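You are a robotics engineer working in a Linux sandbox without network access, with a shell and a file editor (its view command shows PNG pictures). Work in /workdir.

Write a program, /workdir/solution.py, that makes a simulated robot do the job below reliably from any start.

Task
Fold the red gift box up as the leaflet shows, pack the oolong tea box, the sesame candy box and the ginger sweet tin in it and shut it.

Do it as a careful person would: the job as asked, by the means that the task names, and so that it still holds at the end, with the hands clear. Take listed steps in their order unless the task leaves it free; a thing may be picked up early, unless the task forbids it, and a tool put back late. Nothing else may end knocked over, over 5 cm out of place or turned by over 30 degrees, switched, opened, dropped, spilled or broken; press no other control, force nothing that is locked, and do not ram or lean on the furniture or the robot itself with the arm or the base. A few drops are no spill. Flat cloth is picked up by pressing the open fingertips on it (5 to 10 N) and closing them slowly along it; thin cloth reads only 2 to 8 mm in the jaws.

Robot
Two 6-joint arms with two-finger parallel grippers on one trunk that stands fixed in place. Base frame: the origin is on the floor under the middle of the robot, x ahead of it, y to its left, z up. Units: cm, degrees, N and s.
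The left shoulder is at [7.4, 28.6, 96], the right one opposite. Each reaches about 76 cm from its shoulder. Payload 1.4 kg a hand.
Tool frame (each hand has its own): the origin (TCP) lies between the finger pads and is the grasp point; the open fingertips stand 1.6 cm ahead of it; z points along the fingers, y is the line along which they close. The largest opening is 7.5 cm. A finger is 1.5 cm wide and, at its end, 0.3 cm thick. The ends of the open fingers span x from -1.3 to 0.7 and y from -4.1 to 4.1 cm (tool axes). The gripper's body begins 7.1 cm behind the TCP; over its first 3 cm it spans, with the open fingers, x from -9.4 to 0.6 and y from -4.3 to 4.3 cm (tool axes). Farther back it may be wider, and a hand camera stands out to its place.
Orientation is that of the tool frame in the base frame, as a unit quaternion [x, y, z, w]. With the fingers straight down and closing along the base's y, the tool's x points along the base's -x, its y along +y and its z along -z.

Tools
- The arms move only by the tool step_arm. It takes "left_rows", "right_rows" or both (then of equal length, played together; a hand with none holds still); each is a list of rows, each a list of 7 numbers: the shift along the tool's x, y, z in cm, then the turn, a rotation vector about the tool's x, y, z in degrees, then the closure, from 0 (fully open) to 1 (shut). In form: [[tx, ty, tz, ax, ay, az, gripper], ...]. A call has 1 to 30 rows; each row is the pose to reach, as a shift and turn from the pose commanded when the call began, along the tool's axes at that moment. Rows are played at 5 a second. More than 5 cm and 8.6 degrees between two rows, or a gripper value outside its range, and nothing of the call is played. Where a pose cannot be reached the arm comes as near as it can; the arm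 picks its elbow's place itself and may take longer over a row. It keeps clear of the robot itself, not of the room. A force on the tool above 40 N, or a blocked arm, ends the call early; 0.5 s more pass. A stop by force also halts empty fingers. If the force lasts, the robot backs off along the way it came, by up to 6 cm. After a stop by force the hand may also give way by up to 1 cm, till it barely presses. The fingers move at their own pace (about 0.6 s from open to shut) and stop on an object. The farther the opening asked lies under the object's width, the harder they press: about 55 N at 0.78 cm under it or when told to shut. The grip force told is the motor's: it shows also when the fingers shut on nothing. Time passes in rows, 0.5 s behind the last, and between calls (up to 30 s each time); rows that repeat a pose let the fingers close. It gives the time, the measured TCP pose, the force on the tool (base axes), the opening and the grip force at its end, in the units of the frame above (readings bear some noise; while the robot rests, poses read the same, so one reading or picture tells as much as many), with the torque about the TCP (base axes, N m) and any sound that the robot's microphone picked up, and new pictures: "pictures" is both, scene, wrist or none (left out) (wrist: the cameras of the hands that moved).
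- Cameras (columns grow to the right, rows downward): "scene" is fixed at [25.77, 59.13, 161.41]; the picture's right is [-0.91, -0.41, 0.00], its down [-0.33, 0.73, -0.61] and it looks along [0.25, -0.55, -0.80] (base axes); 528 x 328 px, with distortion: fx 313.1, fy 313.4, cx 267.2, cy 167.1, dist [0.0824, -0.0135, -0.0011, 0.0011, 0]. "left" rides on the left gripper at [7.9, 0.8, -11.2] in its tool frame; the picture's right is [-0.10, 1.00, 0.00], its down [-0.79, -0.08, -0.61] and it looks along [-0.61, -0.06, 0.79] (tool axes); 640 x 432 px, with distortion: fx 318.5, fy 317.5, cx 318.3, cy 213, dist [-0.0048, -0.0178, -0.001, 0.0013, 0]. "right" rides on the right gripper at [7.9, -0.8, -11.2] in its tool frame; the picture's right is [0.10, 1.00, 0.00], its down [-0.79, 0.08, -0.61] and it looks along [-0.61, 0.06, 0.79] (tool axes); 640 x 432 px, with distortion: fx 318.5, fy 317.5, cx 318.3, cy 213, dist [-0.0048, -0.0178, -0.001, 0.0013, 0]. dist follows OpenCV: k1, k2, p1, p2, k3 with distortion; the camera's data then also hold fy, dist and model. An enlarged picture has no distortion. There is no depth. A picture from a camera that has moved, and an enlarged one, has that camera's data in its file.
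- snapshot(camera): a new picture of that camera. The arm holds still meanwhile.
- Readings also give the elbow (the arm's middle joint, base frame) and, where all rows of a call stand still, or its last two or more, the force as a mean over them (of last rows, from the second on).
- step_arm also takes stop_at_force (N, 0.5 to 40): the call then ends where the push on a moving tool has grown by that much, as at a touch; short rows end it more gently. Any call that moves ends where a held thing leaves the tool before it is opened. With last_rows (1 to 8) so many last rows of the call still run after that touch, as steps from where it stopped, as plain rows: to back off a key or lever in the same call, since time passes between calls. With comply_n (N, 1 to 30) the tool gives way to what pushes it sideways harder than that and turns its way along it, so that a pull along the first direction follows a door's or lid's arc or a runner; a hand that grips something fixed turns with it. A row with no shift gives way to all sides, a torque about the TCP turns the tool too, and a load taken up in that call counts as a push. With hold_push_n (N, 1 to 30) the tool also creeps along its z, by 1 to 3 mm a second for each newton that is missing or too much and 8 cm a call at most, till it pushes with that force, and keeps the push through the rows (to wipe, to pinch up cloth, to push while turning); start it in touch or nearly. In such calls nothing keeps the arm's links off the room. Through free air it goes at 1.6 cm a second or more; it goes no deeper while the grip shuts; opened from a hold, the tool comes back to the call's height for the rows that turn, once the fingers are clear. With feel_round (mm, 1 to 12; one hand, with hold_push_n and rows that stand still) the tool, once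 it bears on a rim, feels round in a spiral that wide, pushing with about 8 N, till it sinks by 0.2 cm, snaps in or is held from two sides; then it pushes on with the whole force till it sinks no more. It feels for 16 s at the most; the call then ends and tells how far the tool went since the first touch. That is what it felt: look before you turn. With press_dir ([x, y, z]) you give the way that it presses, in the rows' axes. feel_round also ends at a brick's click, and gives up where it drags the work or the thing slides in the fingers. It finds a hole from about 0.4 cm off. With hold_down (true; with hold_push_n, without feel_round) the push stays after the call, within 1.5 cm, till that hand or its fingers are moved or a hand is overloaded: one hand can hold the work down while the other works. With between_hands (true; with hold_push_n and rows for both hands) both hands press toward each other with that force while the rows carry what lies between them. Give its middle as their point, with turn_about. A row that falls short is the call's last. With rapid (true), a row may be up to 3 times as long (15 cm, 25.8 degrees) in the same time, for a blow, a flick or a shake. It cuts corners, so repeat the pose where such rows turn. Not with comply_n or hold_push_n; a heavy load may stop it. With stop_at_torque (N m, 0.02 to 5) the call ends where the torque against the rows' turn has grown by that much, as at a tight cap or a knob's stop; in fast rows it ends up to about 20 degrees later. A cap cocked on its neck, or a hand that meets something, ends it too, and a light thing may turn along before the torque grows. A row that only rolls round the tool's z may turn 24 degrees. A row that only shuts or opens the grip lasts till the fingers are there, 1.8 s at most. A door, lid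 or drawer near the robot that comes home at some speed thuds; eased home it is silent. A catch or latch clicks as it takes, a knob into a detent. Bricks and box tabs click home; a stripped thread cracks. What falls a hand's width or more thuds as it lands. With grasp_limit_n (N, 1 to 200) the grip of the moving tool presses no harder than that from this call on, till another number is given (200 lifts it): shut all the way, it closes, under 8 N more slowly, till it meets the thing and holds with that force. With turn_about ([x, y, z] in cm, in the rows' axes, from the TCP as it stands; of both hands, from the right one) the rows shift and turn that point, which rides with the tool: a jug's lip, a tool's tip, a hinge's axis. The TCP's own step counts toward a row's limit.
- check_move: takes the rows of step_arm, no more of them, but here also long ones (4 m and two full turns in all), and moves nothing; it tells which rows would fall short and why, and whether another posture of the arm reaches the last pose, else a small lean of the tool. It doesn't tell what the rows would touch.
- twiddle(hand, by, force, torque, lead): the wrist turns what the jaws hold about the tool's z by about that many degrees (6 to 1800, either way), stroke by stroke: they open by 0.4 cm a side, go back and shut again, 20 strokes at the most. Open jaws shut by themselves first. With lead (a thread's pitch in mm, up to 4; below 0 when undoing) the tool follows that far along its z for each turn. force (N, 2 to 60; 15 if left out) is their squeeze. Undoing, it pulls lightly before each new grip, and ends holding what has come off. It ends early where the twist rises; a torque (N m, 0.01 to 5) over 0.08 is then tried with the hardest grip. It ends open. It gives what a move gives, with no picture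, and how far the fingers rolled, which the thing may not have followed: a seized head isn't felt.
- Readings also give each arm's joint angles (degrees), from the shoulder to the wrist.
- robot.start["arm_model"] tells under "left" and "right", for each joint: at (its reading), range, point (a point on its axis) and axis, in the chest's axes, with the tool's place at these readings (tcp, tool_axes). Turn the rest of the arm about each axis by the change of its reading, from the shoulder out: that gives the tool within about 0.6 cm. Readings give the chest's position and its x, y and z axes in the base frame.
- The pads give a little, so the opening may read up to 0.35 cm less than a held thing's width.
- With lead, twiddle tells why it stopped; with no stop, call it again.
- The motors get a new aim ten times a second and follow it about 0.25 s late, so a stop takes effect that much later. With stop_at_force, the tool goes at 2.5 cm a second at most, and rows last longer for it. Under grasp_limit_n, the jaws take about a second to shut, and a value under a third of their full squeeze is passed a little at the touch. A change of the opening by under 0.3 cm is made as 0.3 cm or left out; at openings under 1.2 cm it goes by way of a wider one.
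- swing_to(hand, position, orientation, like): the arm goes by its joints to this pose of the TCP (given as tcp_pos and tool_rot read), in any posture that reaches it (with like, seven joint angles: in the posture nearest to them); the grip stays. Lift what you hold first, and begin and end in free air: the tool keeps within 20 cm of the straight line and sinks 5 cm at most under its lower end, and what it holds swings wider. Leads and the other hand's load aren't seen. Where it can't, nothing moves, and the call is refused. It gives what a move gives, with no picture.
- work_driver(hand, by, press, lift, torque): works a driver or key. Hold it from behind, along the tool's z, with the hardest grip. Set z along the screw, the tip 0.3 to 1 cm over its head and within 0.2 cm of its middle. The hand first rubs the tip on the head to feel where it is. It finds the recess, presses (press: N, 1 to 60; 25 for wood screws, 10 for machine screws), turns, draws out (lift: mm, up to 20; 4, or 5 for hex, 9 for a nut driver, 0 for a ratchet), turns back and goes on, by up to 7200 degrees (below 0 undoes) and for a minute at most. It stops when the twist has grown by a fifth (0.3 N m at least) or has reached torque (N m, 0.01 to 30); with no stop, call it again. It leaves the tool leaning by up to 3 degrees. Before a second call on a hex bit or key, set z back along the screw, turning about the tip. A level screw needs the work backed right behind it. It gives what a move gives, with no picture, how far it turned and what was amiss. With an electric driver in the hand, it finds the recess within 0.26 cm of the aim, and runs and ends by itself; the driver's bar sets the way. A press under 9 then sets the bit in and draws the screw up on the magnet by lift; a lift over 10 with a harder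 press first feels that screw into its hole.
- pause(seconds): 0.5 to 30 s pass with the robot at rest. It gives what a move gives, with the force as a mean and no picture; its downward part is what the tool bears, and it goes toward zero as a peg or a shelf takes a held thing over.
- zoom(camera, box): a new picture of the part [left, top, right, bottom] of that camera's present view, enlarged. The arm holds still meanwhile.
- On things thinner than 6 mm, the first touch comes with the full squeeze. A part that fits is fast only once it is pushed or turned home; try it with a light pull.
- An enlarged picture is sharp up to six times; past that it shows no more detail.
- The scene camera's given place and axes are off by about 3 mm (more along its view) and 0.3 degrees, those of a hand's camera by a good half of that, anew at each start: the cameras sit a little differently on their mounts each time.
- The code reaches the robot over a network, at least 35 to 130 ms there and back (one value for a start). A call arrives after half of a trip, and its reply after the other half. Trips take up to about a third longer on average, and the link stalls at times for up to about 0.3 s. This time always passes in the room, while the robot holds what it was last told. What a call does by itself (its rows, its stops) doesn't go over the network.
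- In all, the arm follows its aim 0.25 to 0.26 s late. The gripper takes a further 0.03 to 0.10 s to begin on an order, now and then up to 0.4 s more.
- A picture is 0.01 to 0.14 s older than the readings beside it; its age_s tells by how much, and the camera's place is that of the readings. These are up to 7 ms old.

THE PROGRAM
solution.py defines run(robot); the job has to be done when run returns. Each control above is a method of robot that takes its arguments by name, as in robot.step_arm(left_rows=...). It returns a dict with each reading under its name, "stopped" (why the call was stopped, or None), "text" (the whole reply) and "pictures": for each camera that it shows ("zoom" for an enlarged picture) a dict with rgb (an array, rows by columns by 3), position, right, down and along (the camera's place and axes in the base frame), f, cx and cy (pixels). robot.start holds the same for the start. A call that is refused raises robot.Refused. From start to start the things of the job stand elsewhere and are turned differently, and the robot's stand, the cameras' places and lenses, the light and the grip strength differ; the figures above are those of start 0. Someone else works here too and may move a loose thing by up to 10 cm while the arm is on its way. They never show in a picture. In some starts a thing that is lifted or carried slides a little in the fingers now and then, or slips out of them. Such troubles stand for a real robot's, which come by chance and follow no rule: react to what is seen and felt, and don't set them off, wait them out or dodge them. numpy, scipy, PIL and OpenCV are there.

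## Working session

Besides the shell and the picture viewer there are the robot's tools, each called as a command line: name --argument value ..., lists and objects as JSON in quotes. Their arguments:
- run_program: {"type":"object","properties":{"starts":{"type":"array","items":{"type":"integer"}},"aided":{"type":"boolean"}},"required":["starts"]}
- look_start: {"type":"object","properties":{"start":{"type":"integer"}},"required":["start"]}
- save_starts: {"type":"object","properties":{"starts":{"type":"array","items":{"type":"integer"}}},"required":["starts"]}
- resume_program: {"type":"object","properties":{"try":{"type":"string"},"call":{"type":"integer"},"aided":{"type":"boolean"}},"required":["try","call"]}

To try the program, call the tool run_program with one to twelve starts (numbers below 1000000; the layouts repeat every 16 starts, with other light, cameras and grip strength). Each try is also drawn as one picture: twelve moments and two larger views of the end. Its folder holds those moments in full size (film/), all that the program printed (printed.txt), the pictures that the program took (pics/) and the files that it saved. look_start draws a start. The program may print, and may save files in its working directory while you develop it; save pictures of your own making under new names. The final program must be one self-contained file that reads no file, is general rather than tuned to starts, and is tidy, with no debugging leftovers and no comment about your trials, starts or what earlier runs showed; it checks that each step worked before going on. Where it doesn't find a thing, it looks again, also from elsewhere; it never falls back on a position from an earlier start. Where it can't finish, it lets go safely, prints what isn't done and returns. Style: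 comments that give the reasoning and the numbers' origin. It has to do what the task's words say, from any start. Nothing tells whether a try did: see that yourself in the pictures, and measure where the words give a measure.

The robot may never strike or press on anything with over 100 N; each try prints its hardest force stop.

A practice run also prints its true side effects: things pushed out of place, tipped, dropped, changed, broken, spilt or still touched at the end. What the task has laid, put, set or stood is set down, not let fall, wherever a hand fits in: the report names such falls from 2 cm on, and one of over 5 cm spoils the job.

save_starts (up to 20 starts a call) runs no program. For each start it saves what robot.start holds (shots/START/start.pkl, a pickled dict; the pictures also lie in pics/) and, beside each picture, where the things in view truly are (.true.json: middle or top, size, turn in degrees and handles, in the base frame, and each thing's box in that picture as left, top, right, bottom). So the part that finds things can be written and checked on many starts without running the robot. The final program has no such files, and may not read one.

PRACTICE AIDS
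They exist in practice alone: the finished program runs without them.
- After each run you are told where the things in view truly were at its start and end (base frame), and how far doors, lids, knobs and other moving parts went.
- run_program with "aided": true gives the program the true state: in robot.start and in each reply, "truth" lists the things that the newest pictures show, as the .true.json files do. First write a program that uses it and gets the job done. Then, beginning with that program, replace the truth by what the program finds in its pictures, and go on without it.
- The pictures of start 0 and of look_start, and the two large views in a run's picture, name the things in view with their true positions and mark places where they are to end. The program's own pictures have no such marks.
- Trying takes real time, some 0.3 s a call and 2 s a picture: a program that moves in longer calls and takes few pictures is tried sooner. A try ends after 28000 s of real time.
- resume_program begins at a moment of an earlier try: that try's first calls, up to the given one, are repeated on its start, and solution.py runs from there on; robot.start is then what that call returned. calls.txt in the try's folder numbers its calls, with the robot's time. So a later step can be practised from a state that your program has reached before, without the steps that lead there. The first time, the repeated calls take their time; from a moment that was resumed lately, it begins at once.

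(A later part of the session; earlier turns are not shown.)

```bash
cd /workdir && ls && wc -l s*.py dev.py
```

```text
__pycache__
all_scene.png
arm0.py
body.pkl
c1.py
c2.py
c3.py
core.py
dev.py
dry.py
dry.txt
dump.py
f1.py
f2.py
f3.py
f4.py
f5.py
fake.py
last.sh
leaf_all.png
lg.sh
lib.py
mk.sh
mos.py
old
p15.py
p16.py
pic.py
pics
pl.py
probe1.pkl
probe2.pkl
rect.png
runs
s1_geo.py
s2_box.py
s3_see.py
s4_bot.py
s5_fold.py
s6_pack.py
s7_run.py
shots
solution.py
start0
t5.py
t6.py
t7.py
top.py
top2.py
v.png
vis.py
   240 s1_geo.py
   119 s2_box.py
   234 s3_see.py
   329 s4_bot.py
   933 s5_fold.py
   216 s6_pack.py
    54 s7_run.py
  2228 solution.py
   101 dev.py
  4454 total
```

```bash
cd /workdir && cat s1_geo.py s2_box.py
```

```text
"""Fold a flat roll-end gift box, pack three things in it and shut it.

Box frame: the origin is the middle of the box's floor on the table, X runs along the box's length
(to the right, seen from the front wall), Y toward the lid and Z up. A hinge reads 0 when flat and
90 when folded as in the finished box. Lengths are in cm, angles in degrees and forces in N.

Creased card springs back: a crease held at an angle a for half a minute keeps about two thirds of
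(a - 15), so every panel that has to stand by itself is folded to about 150.
"""
import re

import cv2
import numpy as np
from scipy.optimize import least_squares
from scipy.spatial.transform import Rotation

TABLE = 74.0                            # height of the table top
END = {'left': -1, 'right': 1}          # sign of X at the end of the box that a hand works on
OTHER = {'left': 'right', 'right': 'left'}
BASE = {'left': np.array([6., 30]), 'right': np.array([6., -30])}   # each arm's first axis
TIP = np.array([0, 0, 1.6])             # end of the fingers in the tool frame
DOWN = np.diag([-1., 1, -1])            # fingers straight down, closing along y
JAWS = 7.5                              # largest opening
STIFFNESS = np.array([80, 80, 80, 10, 10, 10.])   # N m/rad: three large and three small motors


class Stuck(Exception):
    """A step that could not be brought off."""


class Bumped(Exception):
    """A move that was ended by force."""


class Dropped(Exception):
    """A carried thing has left the fingers."""


# ------------------------------------------------------------------------------------- geometry

def vec(*numbers):
    return np.array(numbers, float)


def sin(a):
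    return np.sin(np.radians(a))


def cos(a):
    return np.cos(np.radians(a))


def ramp(x, *points):
    """Piecewise linear function through the points (x, y), level beyond the ends."""
    return np.interp(x, *zip(*points))


def wrap(a, period=360):
    return (a + period / 2) % period - period / 2


def rot(axis, angle):
    x, y, z = np.asarray(axis, float) / np.linalg.norm(axis)
    K = np.array([[0, -z, y], [z, 0, -x], [-y, x, 0]])
    return np.eye(3) + sin(angle) * K + (1 - cos(angle)) * K @ K


def rot_x(a):
    return rot((1, 0, 0), a)


def rot_y(a):
    return rot((0, 1, 0), a)


def rot_z(a):
    return rot((0, 0, 1), a)


def to_vector(R):
    return np.degrees(Rotation.from_matrix(R).as_rotvec())


def from_vector(v):
    return rot(v, np.linalg.norm(v)) if np.any(v) else np.eye(3)


def aimed(heading, tilt, camera):
    """Fingers tilted from straight down toward `heading`, the hand's camera toward `camera`."""
    return rot((sin(heading), -cos(heading), 0), tilt) @ rot_z(camera - 180) @ DOWN


def finger(R, toward, closure=0):
    """Tool-frame tip of the finger whose pad faces the direction `toward`."""
    return vec(0, -np.sign(R[:, 1] @ toward) * (JAWS / 2 * (1 - closure) + .05), TIP[2])


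def closure_for(width):
    return float(np.clip(1 - width / JAWS, 0, 1))


def descend(cost, start, axes, sizes):
    """Pattern search: step along the axes while that lowers the cost, in ever smaller steps."""
    best = np.array(start, float)
    least = cost(best)
    for size in sizes:
        while True:
            trials = [best + k * size * np.array(axis) for axis in axes for k in (1, -1)]
            costs = [cost(trial) for trial in trials]
            if min(costs) >= least:
                break
            least, best = min(costs), trials[np.argmin(costs)]
    return best


def rectangle(length, width):
    return np.array([(-1, -1), (1, -1), (1, 1), (-1, 1)]) * (length / 2, width / 2)


class Goal:
    """Where the TCP truly is to be, the closure, and the force to be applied at tool point `on`.

    A raw goal is sent as it is, without any correction for the arm's errors.
    """

    def __init__(self, p, R, closure=None, force=None, on=TIP, raw=False):
        self.p, self.R, self.closure = np.array(p, float), R, closure
        self.force, self.on, self.raw = force, on, raw

    def shifted(self, by):
        return Goal(self.p + by, self.R, self.closure, self.force, self.on)


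# ------------------------------------------------------------------------------------- the arms

class Arm:
    """Kinematics from robot.start['arm_model'], and the arm's shape as a set of spheres."""
    JOINTS = [0, 1, 3, 4, 5, 6]         # the third reading belongs to no joint
    WRIST = vec(-4.4, 0, -16.6)         # where the last two axes cross, in the tool frame

    def __init__(self, model, chest, hand):
        self.hand = hand
        self.zero = np.array(model['at'])[self.JOINTS]
        self.low, self.high = np.array(model['range'])[self.JOINTS].T
        self.points = np.array(model['point'])[self.JOINTS] + chest
        self.axes = np.array(model['axis'])[self.JOINTS]
        self.tcp = np.array(model['tcp']) + chest
        self.tool = Rotation.from_matrix(np.array(model['tool_axes']).T).as_matrix()

    def chain(self, q):
        """TCP position and orientation, and a point and the direction of each joint's axis."""
        R, t, points, axes = np.eye(3), np.zeros(3), [], []
        for point, axis, angle in zip(self.points, self.axes, q - self.zero):
            points.append(R @ point + t)
            axes.append(R @ axis)
            turn = rot(axis, angle)
            R, t = R @ turn, t + R @ (point - turn @ point)
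        return R @ self.tcp + t, R @ self.tool, np.array(points), np.array(axes)

    def pose(self, q):
        return self.chain(q)[:2]

    def jacobian(self, q):
        """Shift (cm) and turn (degrees) of the tool for one degree of each joint."""
        p, _, points, axes = self.chain(q)
        return np.r_[np.radians(np.cross(axes, p - points).T), axes.T]

    def inverse(self, p, R, q, rounds=40):
        """Joint angles near q for a pose, and the error left (a radian counts as 20 cm)."""
        for _ in range(rounds):
            p1, R1, points, axes = self.chain(q)
            error = np.r_[p - p1, 20 * Rotation.from_matrix(R @ R1.T).as_rotvec()]
            if np.abs(error).max() < .01:
                break
            J = np.r_[np.cross(axes, p1 - points).T, 20 * axes.T]
            step = np.degrees(J.T @ np.linalg.solve(J @ J.T + np.eye(6), error))
            q = np.clip(q + step * min(1, 25 / np.abs(step).max()), self.low, self.high)
        return q, np.linalg.norm(error)

    def solve(self, p, R):
        """As inverse, in the elbow-up posture that faces the wrist."""
        x, y, _ = p + R @ self.WRIST - self.points[0]
        heading = np.degrees(np.arctan2(y, x)) * self.axes[0][2]
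        tried = []
        for roll in (0, 80, -80):
            tried.append(self.inverse(p, R, vec(heading, 30, 80, 50, 90, roll), 25))
            if tried[-1][1] < .03:
                break
        return min(tried, key=lambda t: t[1])

    def slack(self, q):
        """Degrees left to the nearest joint limit; an elbow under 14 is too straight to push."""
        return min(np.minimum(q - self.low, self.high - q).min(), q[2] - 14)

    def spheres(self, q, closure, load=()):
        """Rows of x, y, z, radius, ending with the upper arm's six. Sizes are from the pictures."""
        p, R, points, axes = self.chain(q)
        half = JAWS / 2 * (1 - closure)
        a_finger = [(.1, .2, 1.2, .45), (-.2, .4, 0, .8), (0, .7, -1.8, 1), (-2, .5, -1.8, 1),
                    (0, 1.1, -4, 1.2), (-2.5, 1, -4, 1.2), (-5.3, 1, -4.2, 1.2),
                    (-8.2, 1, -4.9, 1.1), (-8.2, 1, -7, 1.1), (0, 1, -6, 1.1)]
        hand = [(x, k * (half + y), z, r) for k in (1, -1) for x, y, z, r in a_finger]
        hand += [(x, y, -6.8, 1.5) for x in (-8, -4.2, -.3) for y in (-2.8, 0, 2.8)]    # palm
        hand += [(-4.4, 0, z, 3) for z in (-10, -13, -16, -18.5)]                       # motors
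        hand += [(x, -END[self.hand] * x / 10, -12.4, r)                                # camera
                 for x, r in ((8, 1.8), (5, .7), (3, .7), (1, .7))]
        hand = np.array(hand + list(load))
        wrist = p + R @ self.WRIST
        out = axes[4] * np.sign((points[4] - wrist) @ axes[4])
        up = np.cross(axes[3], points[3] - points[2])
        up *= np.sign(up[2]) / np.linalg.norm(up)
        links = [[*wrist + out * k, 3.1] for k in (5.5, 7.8)]
        links += [[*points[3] + axes[3] * k, 3.2] for k in (-1.5, 1.5)]
        links += [[*points[2] + (points[3] - points[2]) * t + 4 * (1 - t) * up, 3.3]
                  for t in np.linspace(0, .85, 7)]
        links += [[*points[1] + (points[2] - points[1]) * t, 3.5] for t in np.linspace(.3, 1, 6)]
        return np.r_[np.c_[hand[:, :3] @ R.T + p, hand[:, 3]], links]


def sphere_gap(S, T):
    apart = np.linalg.norm(S[:, None, :3] - T[None, :, :3], axis=2)
    return (apart - S[:, None, 3] - T[None, :, 3]).min()


def trunk_gap(S):
    """Room to the two shelves of the trunk that the arms refuse to come near."""
    x, y, z, r = S[:-6].T
    gaps = []
    for front, bottom, top, half in ((20.1, 86.8, 88.7, 45.5), (24.6, 82.8, 85.3, 48.4)):
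        apart = [np.maximum(x - front, 0), np.maximum(top - z, z - bottom), np.maximum(abs(y) - half, 0)]
        gaps.append((np.linalg.norm(apart, axis=0) - r).min())
    return min(gaps)


def tray_gap(tray, S):
    """Room to the tray (16 x 24 cm) with the things on it, which reach 2.6 cm above the table."""
    beside = np.maximum(np.abs((S[:, :2] - tray[:2]) @ rot_z(tray[2])[:2, :2]) - (8, 12), 0)
    above = np.maximum(S[:, 2] - TABLE - 2.8, 0)
    return (np.hypot(np.linalg.norm(beside, axis=1), above) - S[:, 3]).min()


# -------------------------------------------------------------------------------------- the box

HALF_CARD = .15         # the card is 3 mm thick
DEPTH = 6.4             # from the floor's middle to the front and back creases
TUCK_CREASE = 25.72     # Y of the tuck flap's crease in the flat blank


def make_panels():
    """name: (parent, point on the hinge, hinge axis, outline, cut edges or None for all but the
    hinge), in the flat blank, as measured in the pictures."""
    def mirrored(half):
        return half + [(-x, y) for x, y in half[::-1]]

    notch = [(-1, -13.2), (-.85, -12.65), (-.5, -12.3), (0, -12.17), (.5, -12.3), (.85, -12.65), (1, -13.2)]
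    tuck = [(8.85, TUCK_CREASE), (8.85, 29.6), (8.67, 30.52), (8.15, 31.3), (7.37, 31.82), (6.45, 32.)]
    ear = [(10, 6.75), (15.7, 6.75), (16.05, 7.1), (16.05, 11.42), (13.6, 12.78), (10, 13.03)]
    wing = [(9.18, 13.4), (10.7, 13.8), (12.2, 14.8), (13.8, 16.7), (15.15, 18.8), (15.15, 23), (9.18, 25.15)]
    panels = {
        'floor': (None, None, None, mirrored([(10.33, -DEPTH), (10.33, DEPTH)]), []),
        'front wall': ('floor', (0, -DEPTH), (-1, 0, 0), mirrored([(10.1, -13.2), (10.1, -DEPTH)]),
                       [[(-10.1, -13.2), *notch, (10.1, -13.2)]]),
        'back wall': ('floor', (0, DEPTH), (1, 0, 0), mirrored([(10.1, DEPTH), (10.1, 13.25)]), []),
        'lid': ('back wall', (0, 13.25), (1, 0, 0), mirrored([(9.3, 13.25), (9.3, TUCK_CREASE)]), []),
        'tuck flap': ('lid', (0, TUCK_CREASE), (1, 0, 0), mirrored(tuck), None)}
    for hand, s in END.items():
        def placed(points):
            return [(s * x, y) for x, y in points][::s]

        outer = [(10.33, -6.55), (17.13, -6.55), (17.13, 6.55), (10.33, 6.55)]
        top = [(17.13, -6.15), (17.8, -6.15), (17.8, 6.15), (17.13, 6.15)]
        inner = [(17.8, -6.15), (24.55, -5.85), (24.55, 5.85), (17.8, 6.15)]
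        between_tabs = [inner[:2] + [(24.55, -4.7)], [(24.55, -2), (24.55, 2)], [(24.55, 4.7)] + inner[2:]]
        for name, parent, outline, cuts in (
                ('back ear', 'back wall', ear, None),
                ('front ear', 'front wall', [(x, -y) for x, y in ear[::-1]], None),
                ('outer wall', 'floor', outer, [outer[:2], outer[2:]]),
                ('wall top', hand + ' outer wall', top, []),
                ('inner wall', hand + ' wall top', inner, between_tabs),
                ('lid wing', 'lid', wing, None)):
            panels[f'{hand} {name}'] = (parent, (s * outline[0][0], 0), (0, -s, 0), placed(outline),
                                        cuts and [placed(cut) for cut in cuts])
    return panels


PANELS = make_panels()
NAMES = list(PANELS)
HINGES = NAMES[1:]
OUTLINE = {name: np.array(panel[3]) for name, panel in PANELS.items()}
SLOTS = [[(x - .25, y - 1.32), (x - .25, y + 1.32), (x + .25, y + 1.32), (x + .25, y - 1.32)]
         for x in (-9.67, 9.67) for y in (-3.33, 3.33)]


def side_hinges(hand):
    return [hand + name for name in (' outer wall', ' wall top', ' inner wall')]


def fold(angles):
    """For each panel the turn and shift that take it from the flat blank to its folded place."""
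    frames = {'floor': (np.eye(3), vec(0, 0, HALF_CARD))}
    for name in HINGES:
        parent, point, axis = PANELS[name][:3]
        (R, t), turn, p = frames[parent], rot(axis, angles.get(name, 0)), vec(*point, 0)
        frames[name] = R @ turn, t + R @ (p - turn @ p)
    return frames


class Box:
    """The box's place (x, y, heading) on the table and its hinge angles."""

    def __init__(self, place, angles=()):
        self.place = np.array(place, float)
        self.angles = {**dict.fromkeys(HINGES, 0.), **dict(angles)}

    def copy(self):
        return Box(self.place, self.angles)

    @property
    def R(self):
        return rot_z(self.place[2])

    @property
    def origin(self):
        return vec(*self.place[:2], TABLE)

    def frames(self):
        """As fold, into the base frame."""
        R, origin = self.R, self.origin
        return {name: (R @ A, origin + R @ t) for name, (A, t) in fold(self.angles).items()}

    def corners(self):
        return np.vstack([OUTLINE[name] @ R[:, :2].T + t for name, (R, t) in self.frames().items()])

    def point(self, panel, flat, angles=()):
        """Box-frame place of a point of the flat blank, with some hinges set otherwise."""
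        R, t = fold({**self.angles, **dict(angles)})[panel]
        return R @ np.array(flat, float) + t

    def normal(self, panel, angles=()):
        """Box-frame direction in which a panel moves as it is folded further."""
        return fold({**self.angles, **dict(angles)})[panel][0][:, 2]


def panel_gap(frames, S):
    """Room between spheres and the panels that stand off the table."""
    least = 9.
    for name, (R, t) in frames.items():
        if abs(R[2, 2]) > .995 and t[2] < TABLE + .5:
            continue
        corners = OUTLINE[name]
        local = (S[:, :3] - t) @ R
        edges = np.roll(corners, -1, 0) - corners
        D = local[:, None, :2] - corners
        along = np.clip((D * edges).sum(2) / (edges * edges).sum(1), 0, 1)
        beside = np.linalg.norm(D - along[..., None] * edges, axis=2).min(1)
        beside[(edges[:, 0] * D[..., 1] >= edges[:, 1] * D[..., 0]).all(1)] = 0
        least = min(least, (np.hypot(beside, local[:, 2]) - HALF_CARD - S[:, 3]).min())
    return least
```

```bash
cd /workdir && cat s4_bot.py
```

```text
# ------------------------------------------------------------------------------------ the robot

class Bot:
    """The robot, and what is known about the things in front of it."""

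    def __init__(self, robot):
        self.robot, self.now = robot, robot.start
        chest = np.array(self.now['chest position'])
        self.arm = {h: Arm(self.now['arm_model'][h], chest, h) for h in END}
        self.command = {h: self.reading(h) for h in END}
        self.closure = {h: closure_for(self.width(h)) for h in END}
        self.offset = {h: np.zeros(6) for h in END}     # true less read joint angles, from pictures
        self.trim = {h: np.zeros(6) for h in END}       # added to the command to cancel a lag
        self.goal = {}                                  # each hand's latest goal
        self.load = {h: [] for h in END}                # tool-frame spheres of what a hand carries
        self.scene = self.now['pictures']['scene']
        self.gains = {}                                 # each camera's white balance
        self.box = self.tray = self.edge = self.grip = None

    # ---- readings

    def joints(self, hand):
        return np.array(self.now[hand + '_joint angles'])[Arm.JOINTS]

    def width(self, hand):
        return self.now[hand + '_width']

    def reading(self, hand):
        return np.array(self.now[hand + '_tcp_pos']), Rotation.from_quat(self.now[hand + '_tool_rot']).as_matrix()

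    def error(self, hand):
        """Shift and turn that take the tool from where it is read to where it is."""
        return self.arm[hand].jacobian(self.joints(hand)) @ self.offset[hand]

    def pose(self, hand):
        (p, R), error = self.reading(hand), self.error(hand)
        return p + error[:3], from_vector(error[3:]) @ R

    def tip(self, hand, point=TIP):
        """Where a point of the tool is in the box frame."""
        p, R = self.pose(hand)
        return self.box.R.T @ (p + R @ point - self.box.origin)

    def angle(self, *hinges):
        return sum(self.box.angles[name] for name in hinges)

    # ---- moves

    def at(self, place, R, closure=None, point=TIP, force=None):
        """The goal that puts a point of the tool at `place`; all is given in the box frame."""
        B = self.box.R
        return Goal(self.box.origin + B @ (np.array(place, float) - R @ point), B @ R, closure,
                    None if force is None else B @ np.array(force, float))

    def aim(self, hand, goal):
        """The pose to command. The joints are springs, so a force is a matter of aiming beyond."""
        if goal.raw:
            return goal.p, goal.R
        arm = self.arm[hand]
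        q, miss = arm.inverse(goal.p, goal.R, self.joints(hand), 12)
        if miss > .1:
            q = arm.solve(goal.p, goal.R)[0]
        p1, R1, points, axes = arm.chain(q)
        q = q - self.offset[hand] + self.trim[hand]
        if goal.force is not None:
            q = q + np.degrees(np.cross(axes, p1 + R1 @ goal.on - points) @ goal.force / 100 / STIFFNESS)
        p2, R2 = arm.pose(q)
        return goal.p + p2 - p1, R2 @ R1.T @ goal.R

    def rows(self, hand, goals, speed, turn):
        """Poses through the goals, at most `speed` cm and `turn` degrees apart, all within reach."""
        arm, q, closure = self.arm[hand], self.joints(hand), self.closure[hand]
        rows, last = [], self.command[hand]
        for goal in goals:
            self.goal[hand] = goal
            closure = closure if goal.closure is None else goal.closure
            target = self.aim(hand, goal)
            for p, R in between(last, target, steps(last, target, speed, turn)):
                q, miss = arm.inverse(p, R, q)
                if miss > .1:
                    p, R = arm.pose(np.clip(q, arm.low + 1, arm.high - 1))
                rows.append((p, R, closure))
            last = target
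        return rows

    def play(self, rows, **options):
        """Send up to 30 of the rows; gives how many of them were played."""
        call, source, last = {h: [] for h in rows}, [], dict(self.command)
        for i, row in enumerate(zip(*rows.values())):
            count = max(steps(last[h], r, 4.9, 8.5) for h, r in zip(rows, row))
            if i and len(source) + count > 30:
                break
            source += [i] * count
            for h, (p, R, closure) in zip(rows, row):
                p0, R0 = self.command[h]
                call[h] += [[*map(float, R0.T @ (p1 - p0)), *map(float, to_vector(R0.T @ R1)), float(closure)]
                            for p1, R1 in between(last[h], (p, R), count)]
                last[h] = p, R
        self.now = self.robot.step_arm(**{h + '_rows': call[h] for h in rows}, **options)
        done = source[-1] + 1
        if self.now['stopped']:
            # Any stop makes the measured poses the commanded ones, for both hands.
            row = re.search(r'row (\d+)', self.now['stopped'])
            done = source[min(int(row.group(1)), len(source)) - 1] + 1 if row else done
            last = {h: self.reading(h) for h in END}
        elif 'out of reach' in self.now['text']:
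            last.update({h: self.reading(h) for h in rows})
        self.command = last
        self.closure.update({h: rows[h][done - 1][2] for h in rows})
        return done

    def go(self, goals, speed=3., turn=8., **options):
        """Move one or both hands through their lists of goals; gives the replies' text."""
        rows = {h: self.rows(h, goals[h], speed, turn) for h in goals}
        count = max(map(len, rows.values()))
        rows = {h: r + r[-1:] * (count - len(r)) for h, r in rows.items()}
        text = ''
        while count:
            done = self.play(rows, **options)
            rows, count = {h: r[done:] for h, r in rows.items()}, count - done
            text, stop = text + self.now['text'], self.now['stopped']
            if not stop:
                continue
            for h in END.keys() - rows.keys():      # the stop has ended the other hand's push
                if h in self.goal and self.goal[h].force is not None:
                    self.play({h: self.rows(h, [self.goal[h]], 1.5, 8)})
            if 'left the tool' not in stop:
                raise Bumped(text)
            if any(self.load[h] for h in rows):
                raise Dropped(text)
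        return text

    def move(self, hand, *goals, **options):
        return self.go({hand: goals}, **options)

    def track(self, hand, *goals, free=None, **options):
        """Go from goal to goal and trim away what lag is left, but for that along `free`.

        The wrist gives up to 0.65 cm for each newton, so a pushing tip would leave its path.
        """
        weight, limit = vec(1, 1, 1, .35, .35, .35), vec(2.5, 2.5, 2.5, 9, 9, 5)
        for goal in goals:
            self.move(hand, goal, **options)
            p, R = self.pose(hand)
            lag = np.r_[goal.p - p, to_vector(goal.R @ R.T)]
            if free is not None:
                n = goal.force / np.linalg.norm(goal.force) if free is True else self.box.R @ free
                lag[:3] -= n * (n @ (goal.p + goal.R @ TIP - p - R @ TIP))
            J = weight[:, None] * self.arm[hand].jacobian(self.joints(hand))
            step = J.T @ np.linalg.solve(J @ J.T + .002 * np.eye(6), weight * lag)
            self.trim[hand] = np.clip(self.trim[hand] + .7 * step, -limit, limit)

    def relax(self, hand):
        self.trim[hand] = np.zeros(6)

    def wait(self, seconds):
        self.now = self.robot.pause(seconds=seconds)

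    def room(self, hand, q, closure, frames, other):
        """The least gap between an arm at joint angles q and everything else."""
        S = self.arm[hand].spheres(q, closure, self.load[hand])
        gaps = [panel_gap(frames, S), sphere_gap(S, other) - .5, trunk_gap(S) + 1.5,
                (S[:, 2] - S[:, 3]).min() - TABLE - .3, q[2] / 6 - 1.5]
        return min(gaps if self.tray is None else gaps + [tray_gap(self.tray, S)])

    def ends(self, hand, goal):
        """Joint angles of the present command and of the command for the goal."""
        self.relax(hand)
        arm = self.arm[hand]
        start = arm.inverse(*self.command[hand], self.joints(hand))[0]
        return start, np.clip(arm.solve(*self.aim(hand, goal))[0], arm.low + 1, arm.high - 1)

    def route(self, hand, postures, closure):
        """Raw goals along straight lines in joint space."""
        return [Goal(*self.arm[hand].pose(q), closure, raw=True) for q in sweep(postures)]

    def travel(self, hand, goal, wanted=2.5):
        """Go to a goal through free air, on a way that keeps `wanted` cm off everything known."""
        arm, mate = self.arm[hand], OTHER[hand]
        closure = self.closure[hand] if goal.closure is None else goal.closure
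        frames = self.box.frames() if self.box else {}
        commanded = self.arm[mate].inverse(*self.command[mate], self.joints(mate))[0]
        other = np.vstack([self.arm[mate].spheres(q, self.closure[mate]) for q in (self.joints(mate), commanded)])
        start, end = self.ends(hand, goal)

        def room(q):
            return self.room(hand, q + self.offset[hand], closure, frames, other)

        def shortfall(vias, give_up):
            # Close to a tight start or end no more room can be asked than there is.
            postures, worst = sweep([start, *vias, end]), 0
            for q in postures[::5] + postures:
                need = min([wanted] + [gap - .3 + .2 * np.linalg.norm(arm.pose(q)[0] - p) for p, gap in tight])
                worst = max(worst, need - room(q))
                if worst > give_up:
                    break
            return worst

        def raised(q, up, back):
            p, R = arm.pose(q)
            return np.clip(arm.inverse(p + (0, 0, up) - back * R[:, 2], R, q, 8)[0], arm.low + 5, arm.high - 5)

        tight = [(arm.pose(q)[0], room(q)) for q in (start, end)]
        plain = [[]] + [[raised(q, up, back) for q in (start, end)]
                        for up, back in ((5, 0), (0, 5), (12, 0), (8, 6), (22, 0), (32, 0))]
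        dice, least, best = np.random.default_rng(0), 99, []
        for i in range(250):
            if i < len(plain):
                vias = plain[i]
            else:
                vias = [np.clip(q + dice.normal(size=6) * dice.choice([4, 10, 20]), arm.low + 5, arm.high - 5)
                        for q in (best if i % 2 and best else plain[1 + i // 2 % 6])]
            lack = shortfall(vias, least)
            if lack < least:
                least, best = lack, vias
            if least <= 0:
                break
        self.move(hand, *self.route(hand, [start, *best, end], goal.closure))
        self.goal[hand] = goal

    def park(self, *hands):
        """Wait above the table's near corners, the camera looking down at the work."""
        for hand in hands:
            self.travel(hand, Goal((32, 38 if hand == 'left' else -30, 96), DOWN))

    def back_off(self, hand, by=7):
        """Take the push off and draw the hand back along its fingers."""
        self.relax(hand)
        p, R = self.pose(hand)
        self.move(hand, Goal(p - .5 * R[:, 2], R), Goal(p - by * R[:, 2] + (0, 0, 2), R), speed=1.5)

    # ---- pictures

    def view(self, camera):
        picture = self.robot.snapshot(camera=camera)['pictures'][camera]
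        if camera not in self.gains:
            self.gains[camera] = white_balance(picture)
        if camera == 'scene':
            return View(picture, self.gains[camera])
        return View(picture, self.gains[camera], self.reading(camera)[0], self.error(camera), (.5, 1.5))

    def zoom(self, points, margin=4):
        """An enlarged picture from the scene camera that holds the points."""
        height, width = self.scene['rgb'].shape[:2]
        u = project(self.scene, points)
        pad = margin * self.scene['f'] / np.linalg.norm(points.mean(0) - self.scene['position'])
        low, high = np.clip([u.min(0) - pad, u.max(0) + pad], 0, (width, height))
        low = np.minimum(low, (width - 40, height - 25))
        window = [int(x) for x in (*low, *np.maximum(high, low + (40, 25)))]
        return View(self.robot.zoom(camera='scene', box=window)['pictures']['zoom'], self.gains['scene'])

    def learn(self, hand, view):
        """Put a hand camera's fitted error down to offsets of the arm's joints."""
        if view.hits > 30:
            J = self.arm[hand].jacobian(self.joints(hand))
            damping = np.diag([.003] * 3 + [.03] * 3)
            self.offset[hand] += J.T @ np.linalg.solve(J @ J.T + damping, view.error - view.prior)

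    def look(self, hand):
        """Find where the hand is from its picture of the box, which is taken to be as last seen."""
        view = self.view(hand)
        register(self.box, view)
        self.learn(hand, view)

    def see(self, *hands, guess=(), moved=1.):
        """Find the box anew with the scene camera and these hands' cameras.

        `guess` gives, for each hinge that has been turned, about what it should read and by how
        much that may be off; `moved` tells by how many cm the box may have slid.
        """
        guess = dict(guess)
        self.box.angles.update({name: angle for name, (angle, _) in guess.items()})
        views = [self.zoom(self.box.corners())] + [self.view(h) for h in hands]
        follow(self.box, views, {name: doubt for name, (_, doubt) in guess.items()}, moved)
        for hand, view in zip(hands, views[1:]):
            self.learn(hand, view)

    def approach(self, hand, goal):
        """Travel to goal(), a place just off the box, and look; follow if the box has been moved."""
        for _ in range(3):
            before = self.box.place.copy()
            self.travel(hand, goal())
            self.see(hand)
            if np.abs((self.box.place - before) / (1.5, 1.5, 6)).max() < 1:
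                break

    # ---- where to work

    def best_place(self, usual, keys):
        """A place for the box near the usual one, on the table and clear of the tray, at which
        the key poses (hand, goal at the box's present place) are well within reach."""
        B, origin = self.box.R, self.box.origin
        keys = [(self.arm[h], B.T @ (p - origin), B.T @ R, g.closure or 0) for h, g in keys for p, R in [self.aim(h, g)]]

        def cost(place):
            box = Box(place, self.box.angles)
            corners = box.corners()
            gaps = [self.clearance(box), corners[:4, 0].min() - self.edge + 1]
            for arm, p, R, closure in keys:
                q, miss = arm.solve(box.origin + box.R @ p, box.R @ R)
                S = arm.spheres(q, closure)
                gaps += [arm.slack(q) / 5 - 2 * miss, trunk_gap(S) + .5, tray_gap(self.tray, S) + .5]
            return (np.maximum(2 - np.array(gaps), 0) ** 2).sum() + .01 * (((place - usual) / (1, 1, 1.5)) ** 2).sum()

        return descend(cost, usual, np.diag([1, 1, 3]), (4, 2, 1))

    def clearance(self, box):
        """Room between the card and the tray, or the leaflet's stand at the table's far side."""
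        points = border_points(box.frames())[0][::4]
        return min(tray_gap(self.tray, np.c_[points, np.zeros(len(points))]), self.edge + 55 - points[:, 0].max())


def steps(a, b, speed, turn):
    """Into how many rows the way from pose a to pose b has to be cut."""
    ratio = max(np.linalg.norm(b[0] - a[0]) / speed, np.linalg.norm(to_vector(a[1].T @ b[1])) / turn)
    return max(1, int(np.ceil(ratio)))


def between(a, b, count):
    turn = to_vector(a[1].T @ b[1])
    return [(a[0] + (b[0] - a[0]) * t, a[1] @ from_vector(turn * t)) for t in np.arange(1, count + 1) / count]


def sweep(postures):
    """Joint angles at most 4 degrees apart along the lines from each posture to the next."""
    return [q for a, b in zip(postures, postures[1:])
            for q in np.linspace(a, b, int(np.abs(b - a).max() / 4) + 2)[1:]]
```

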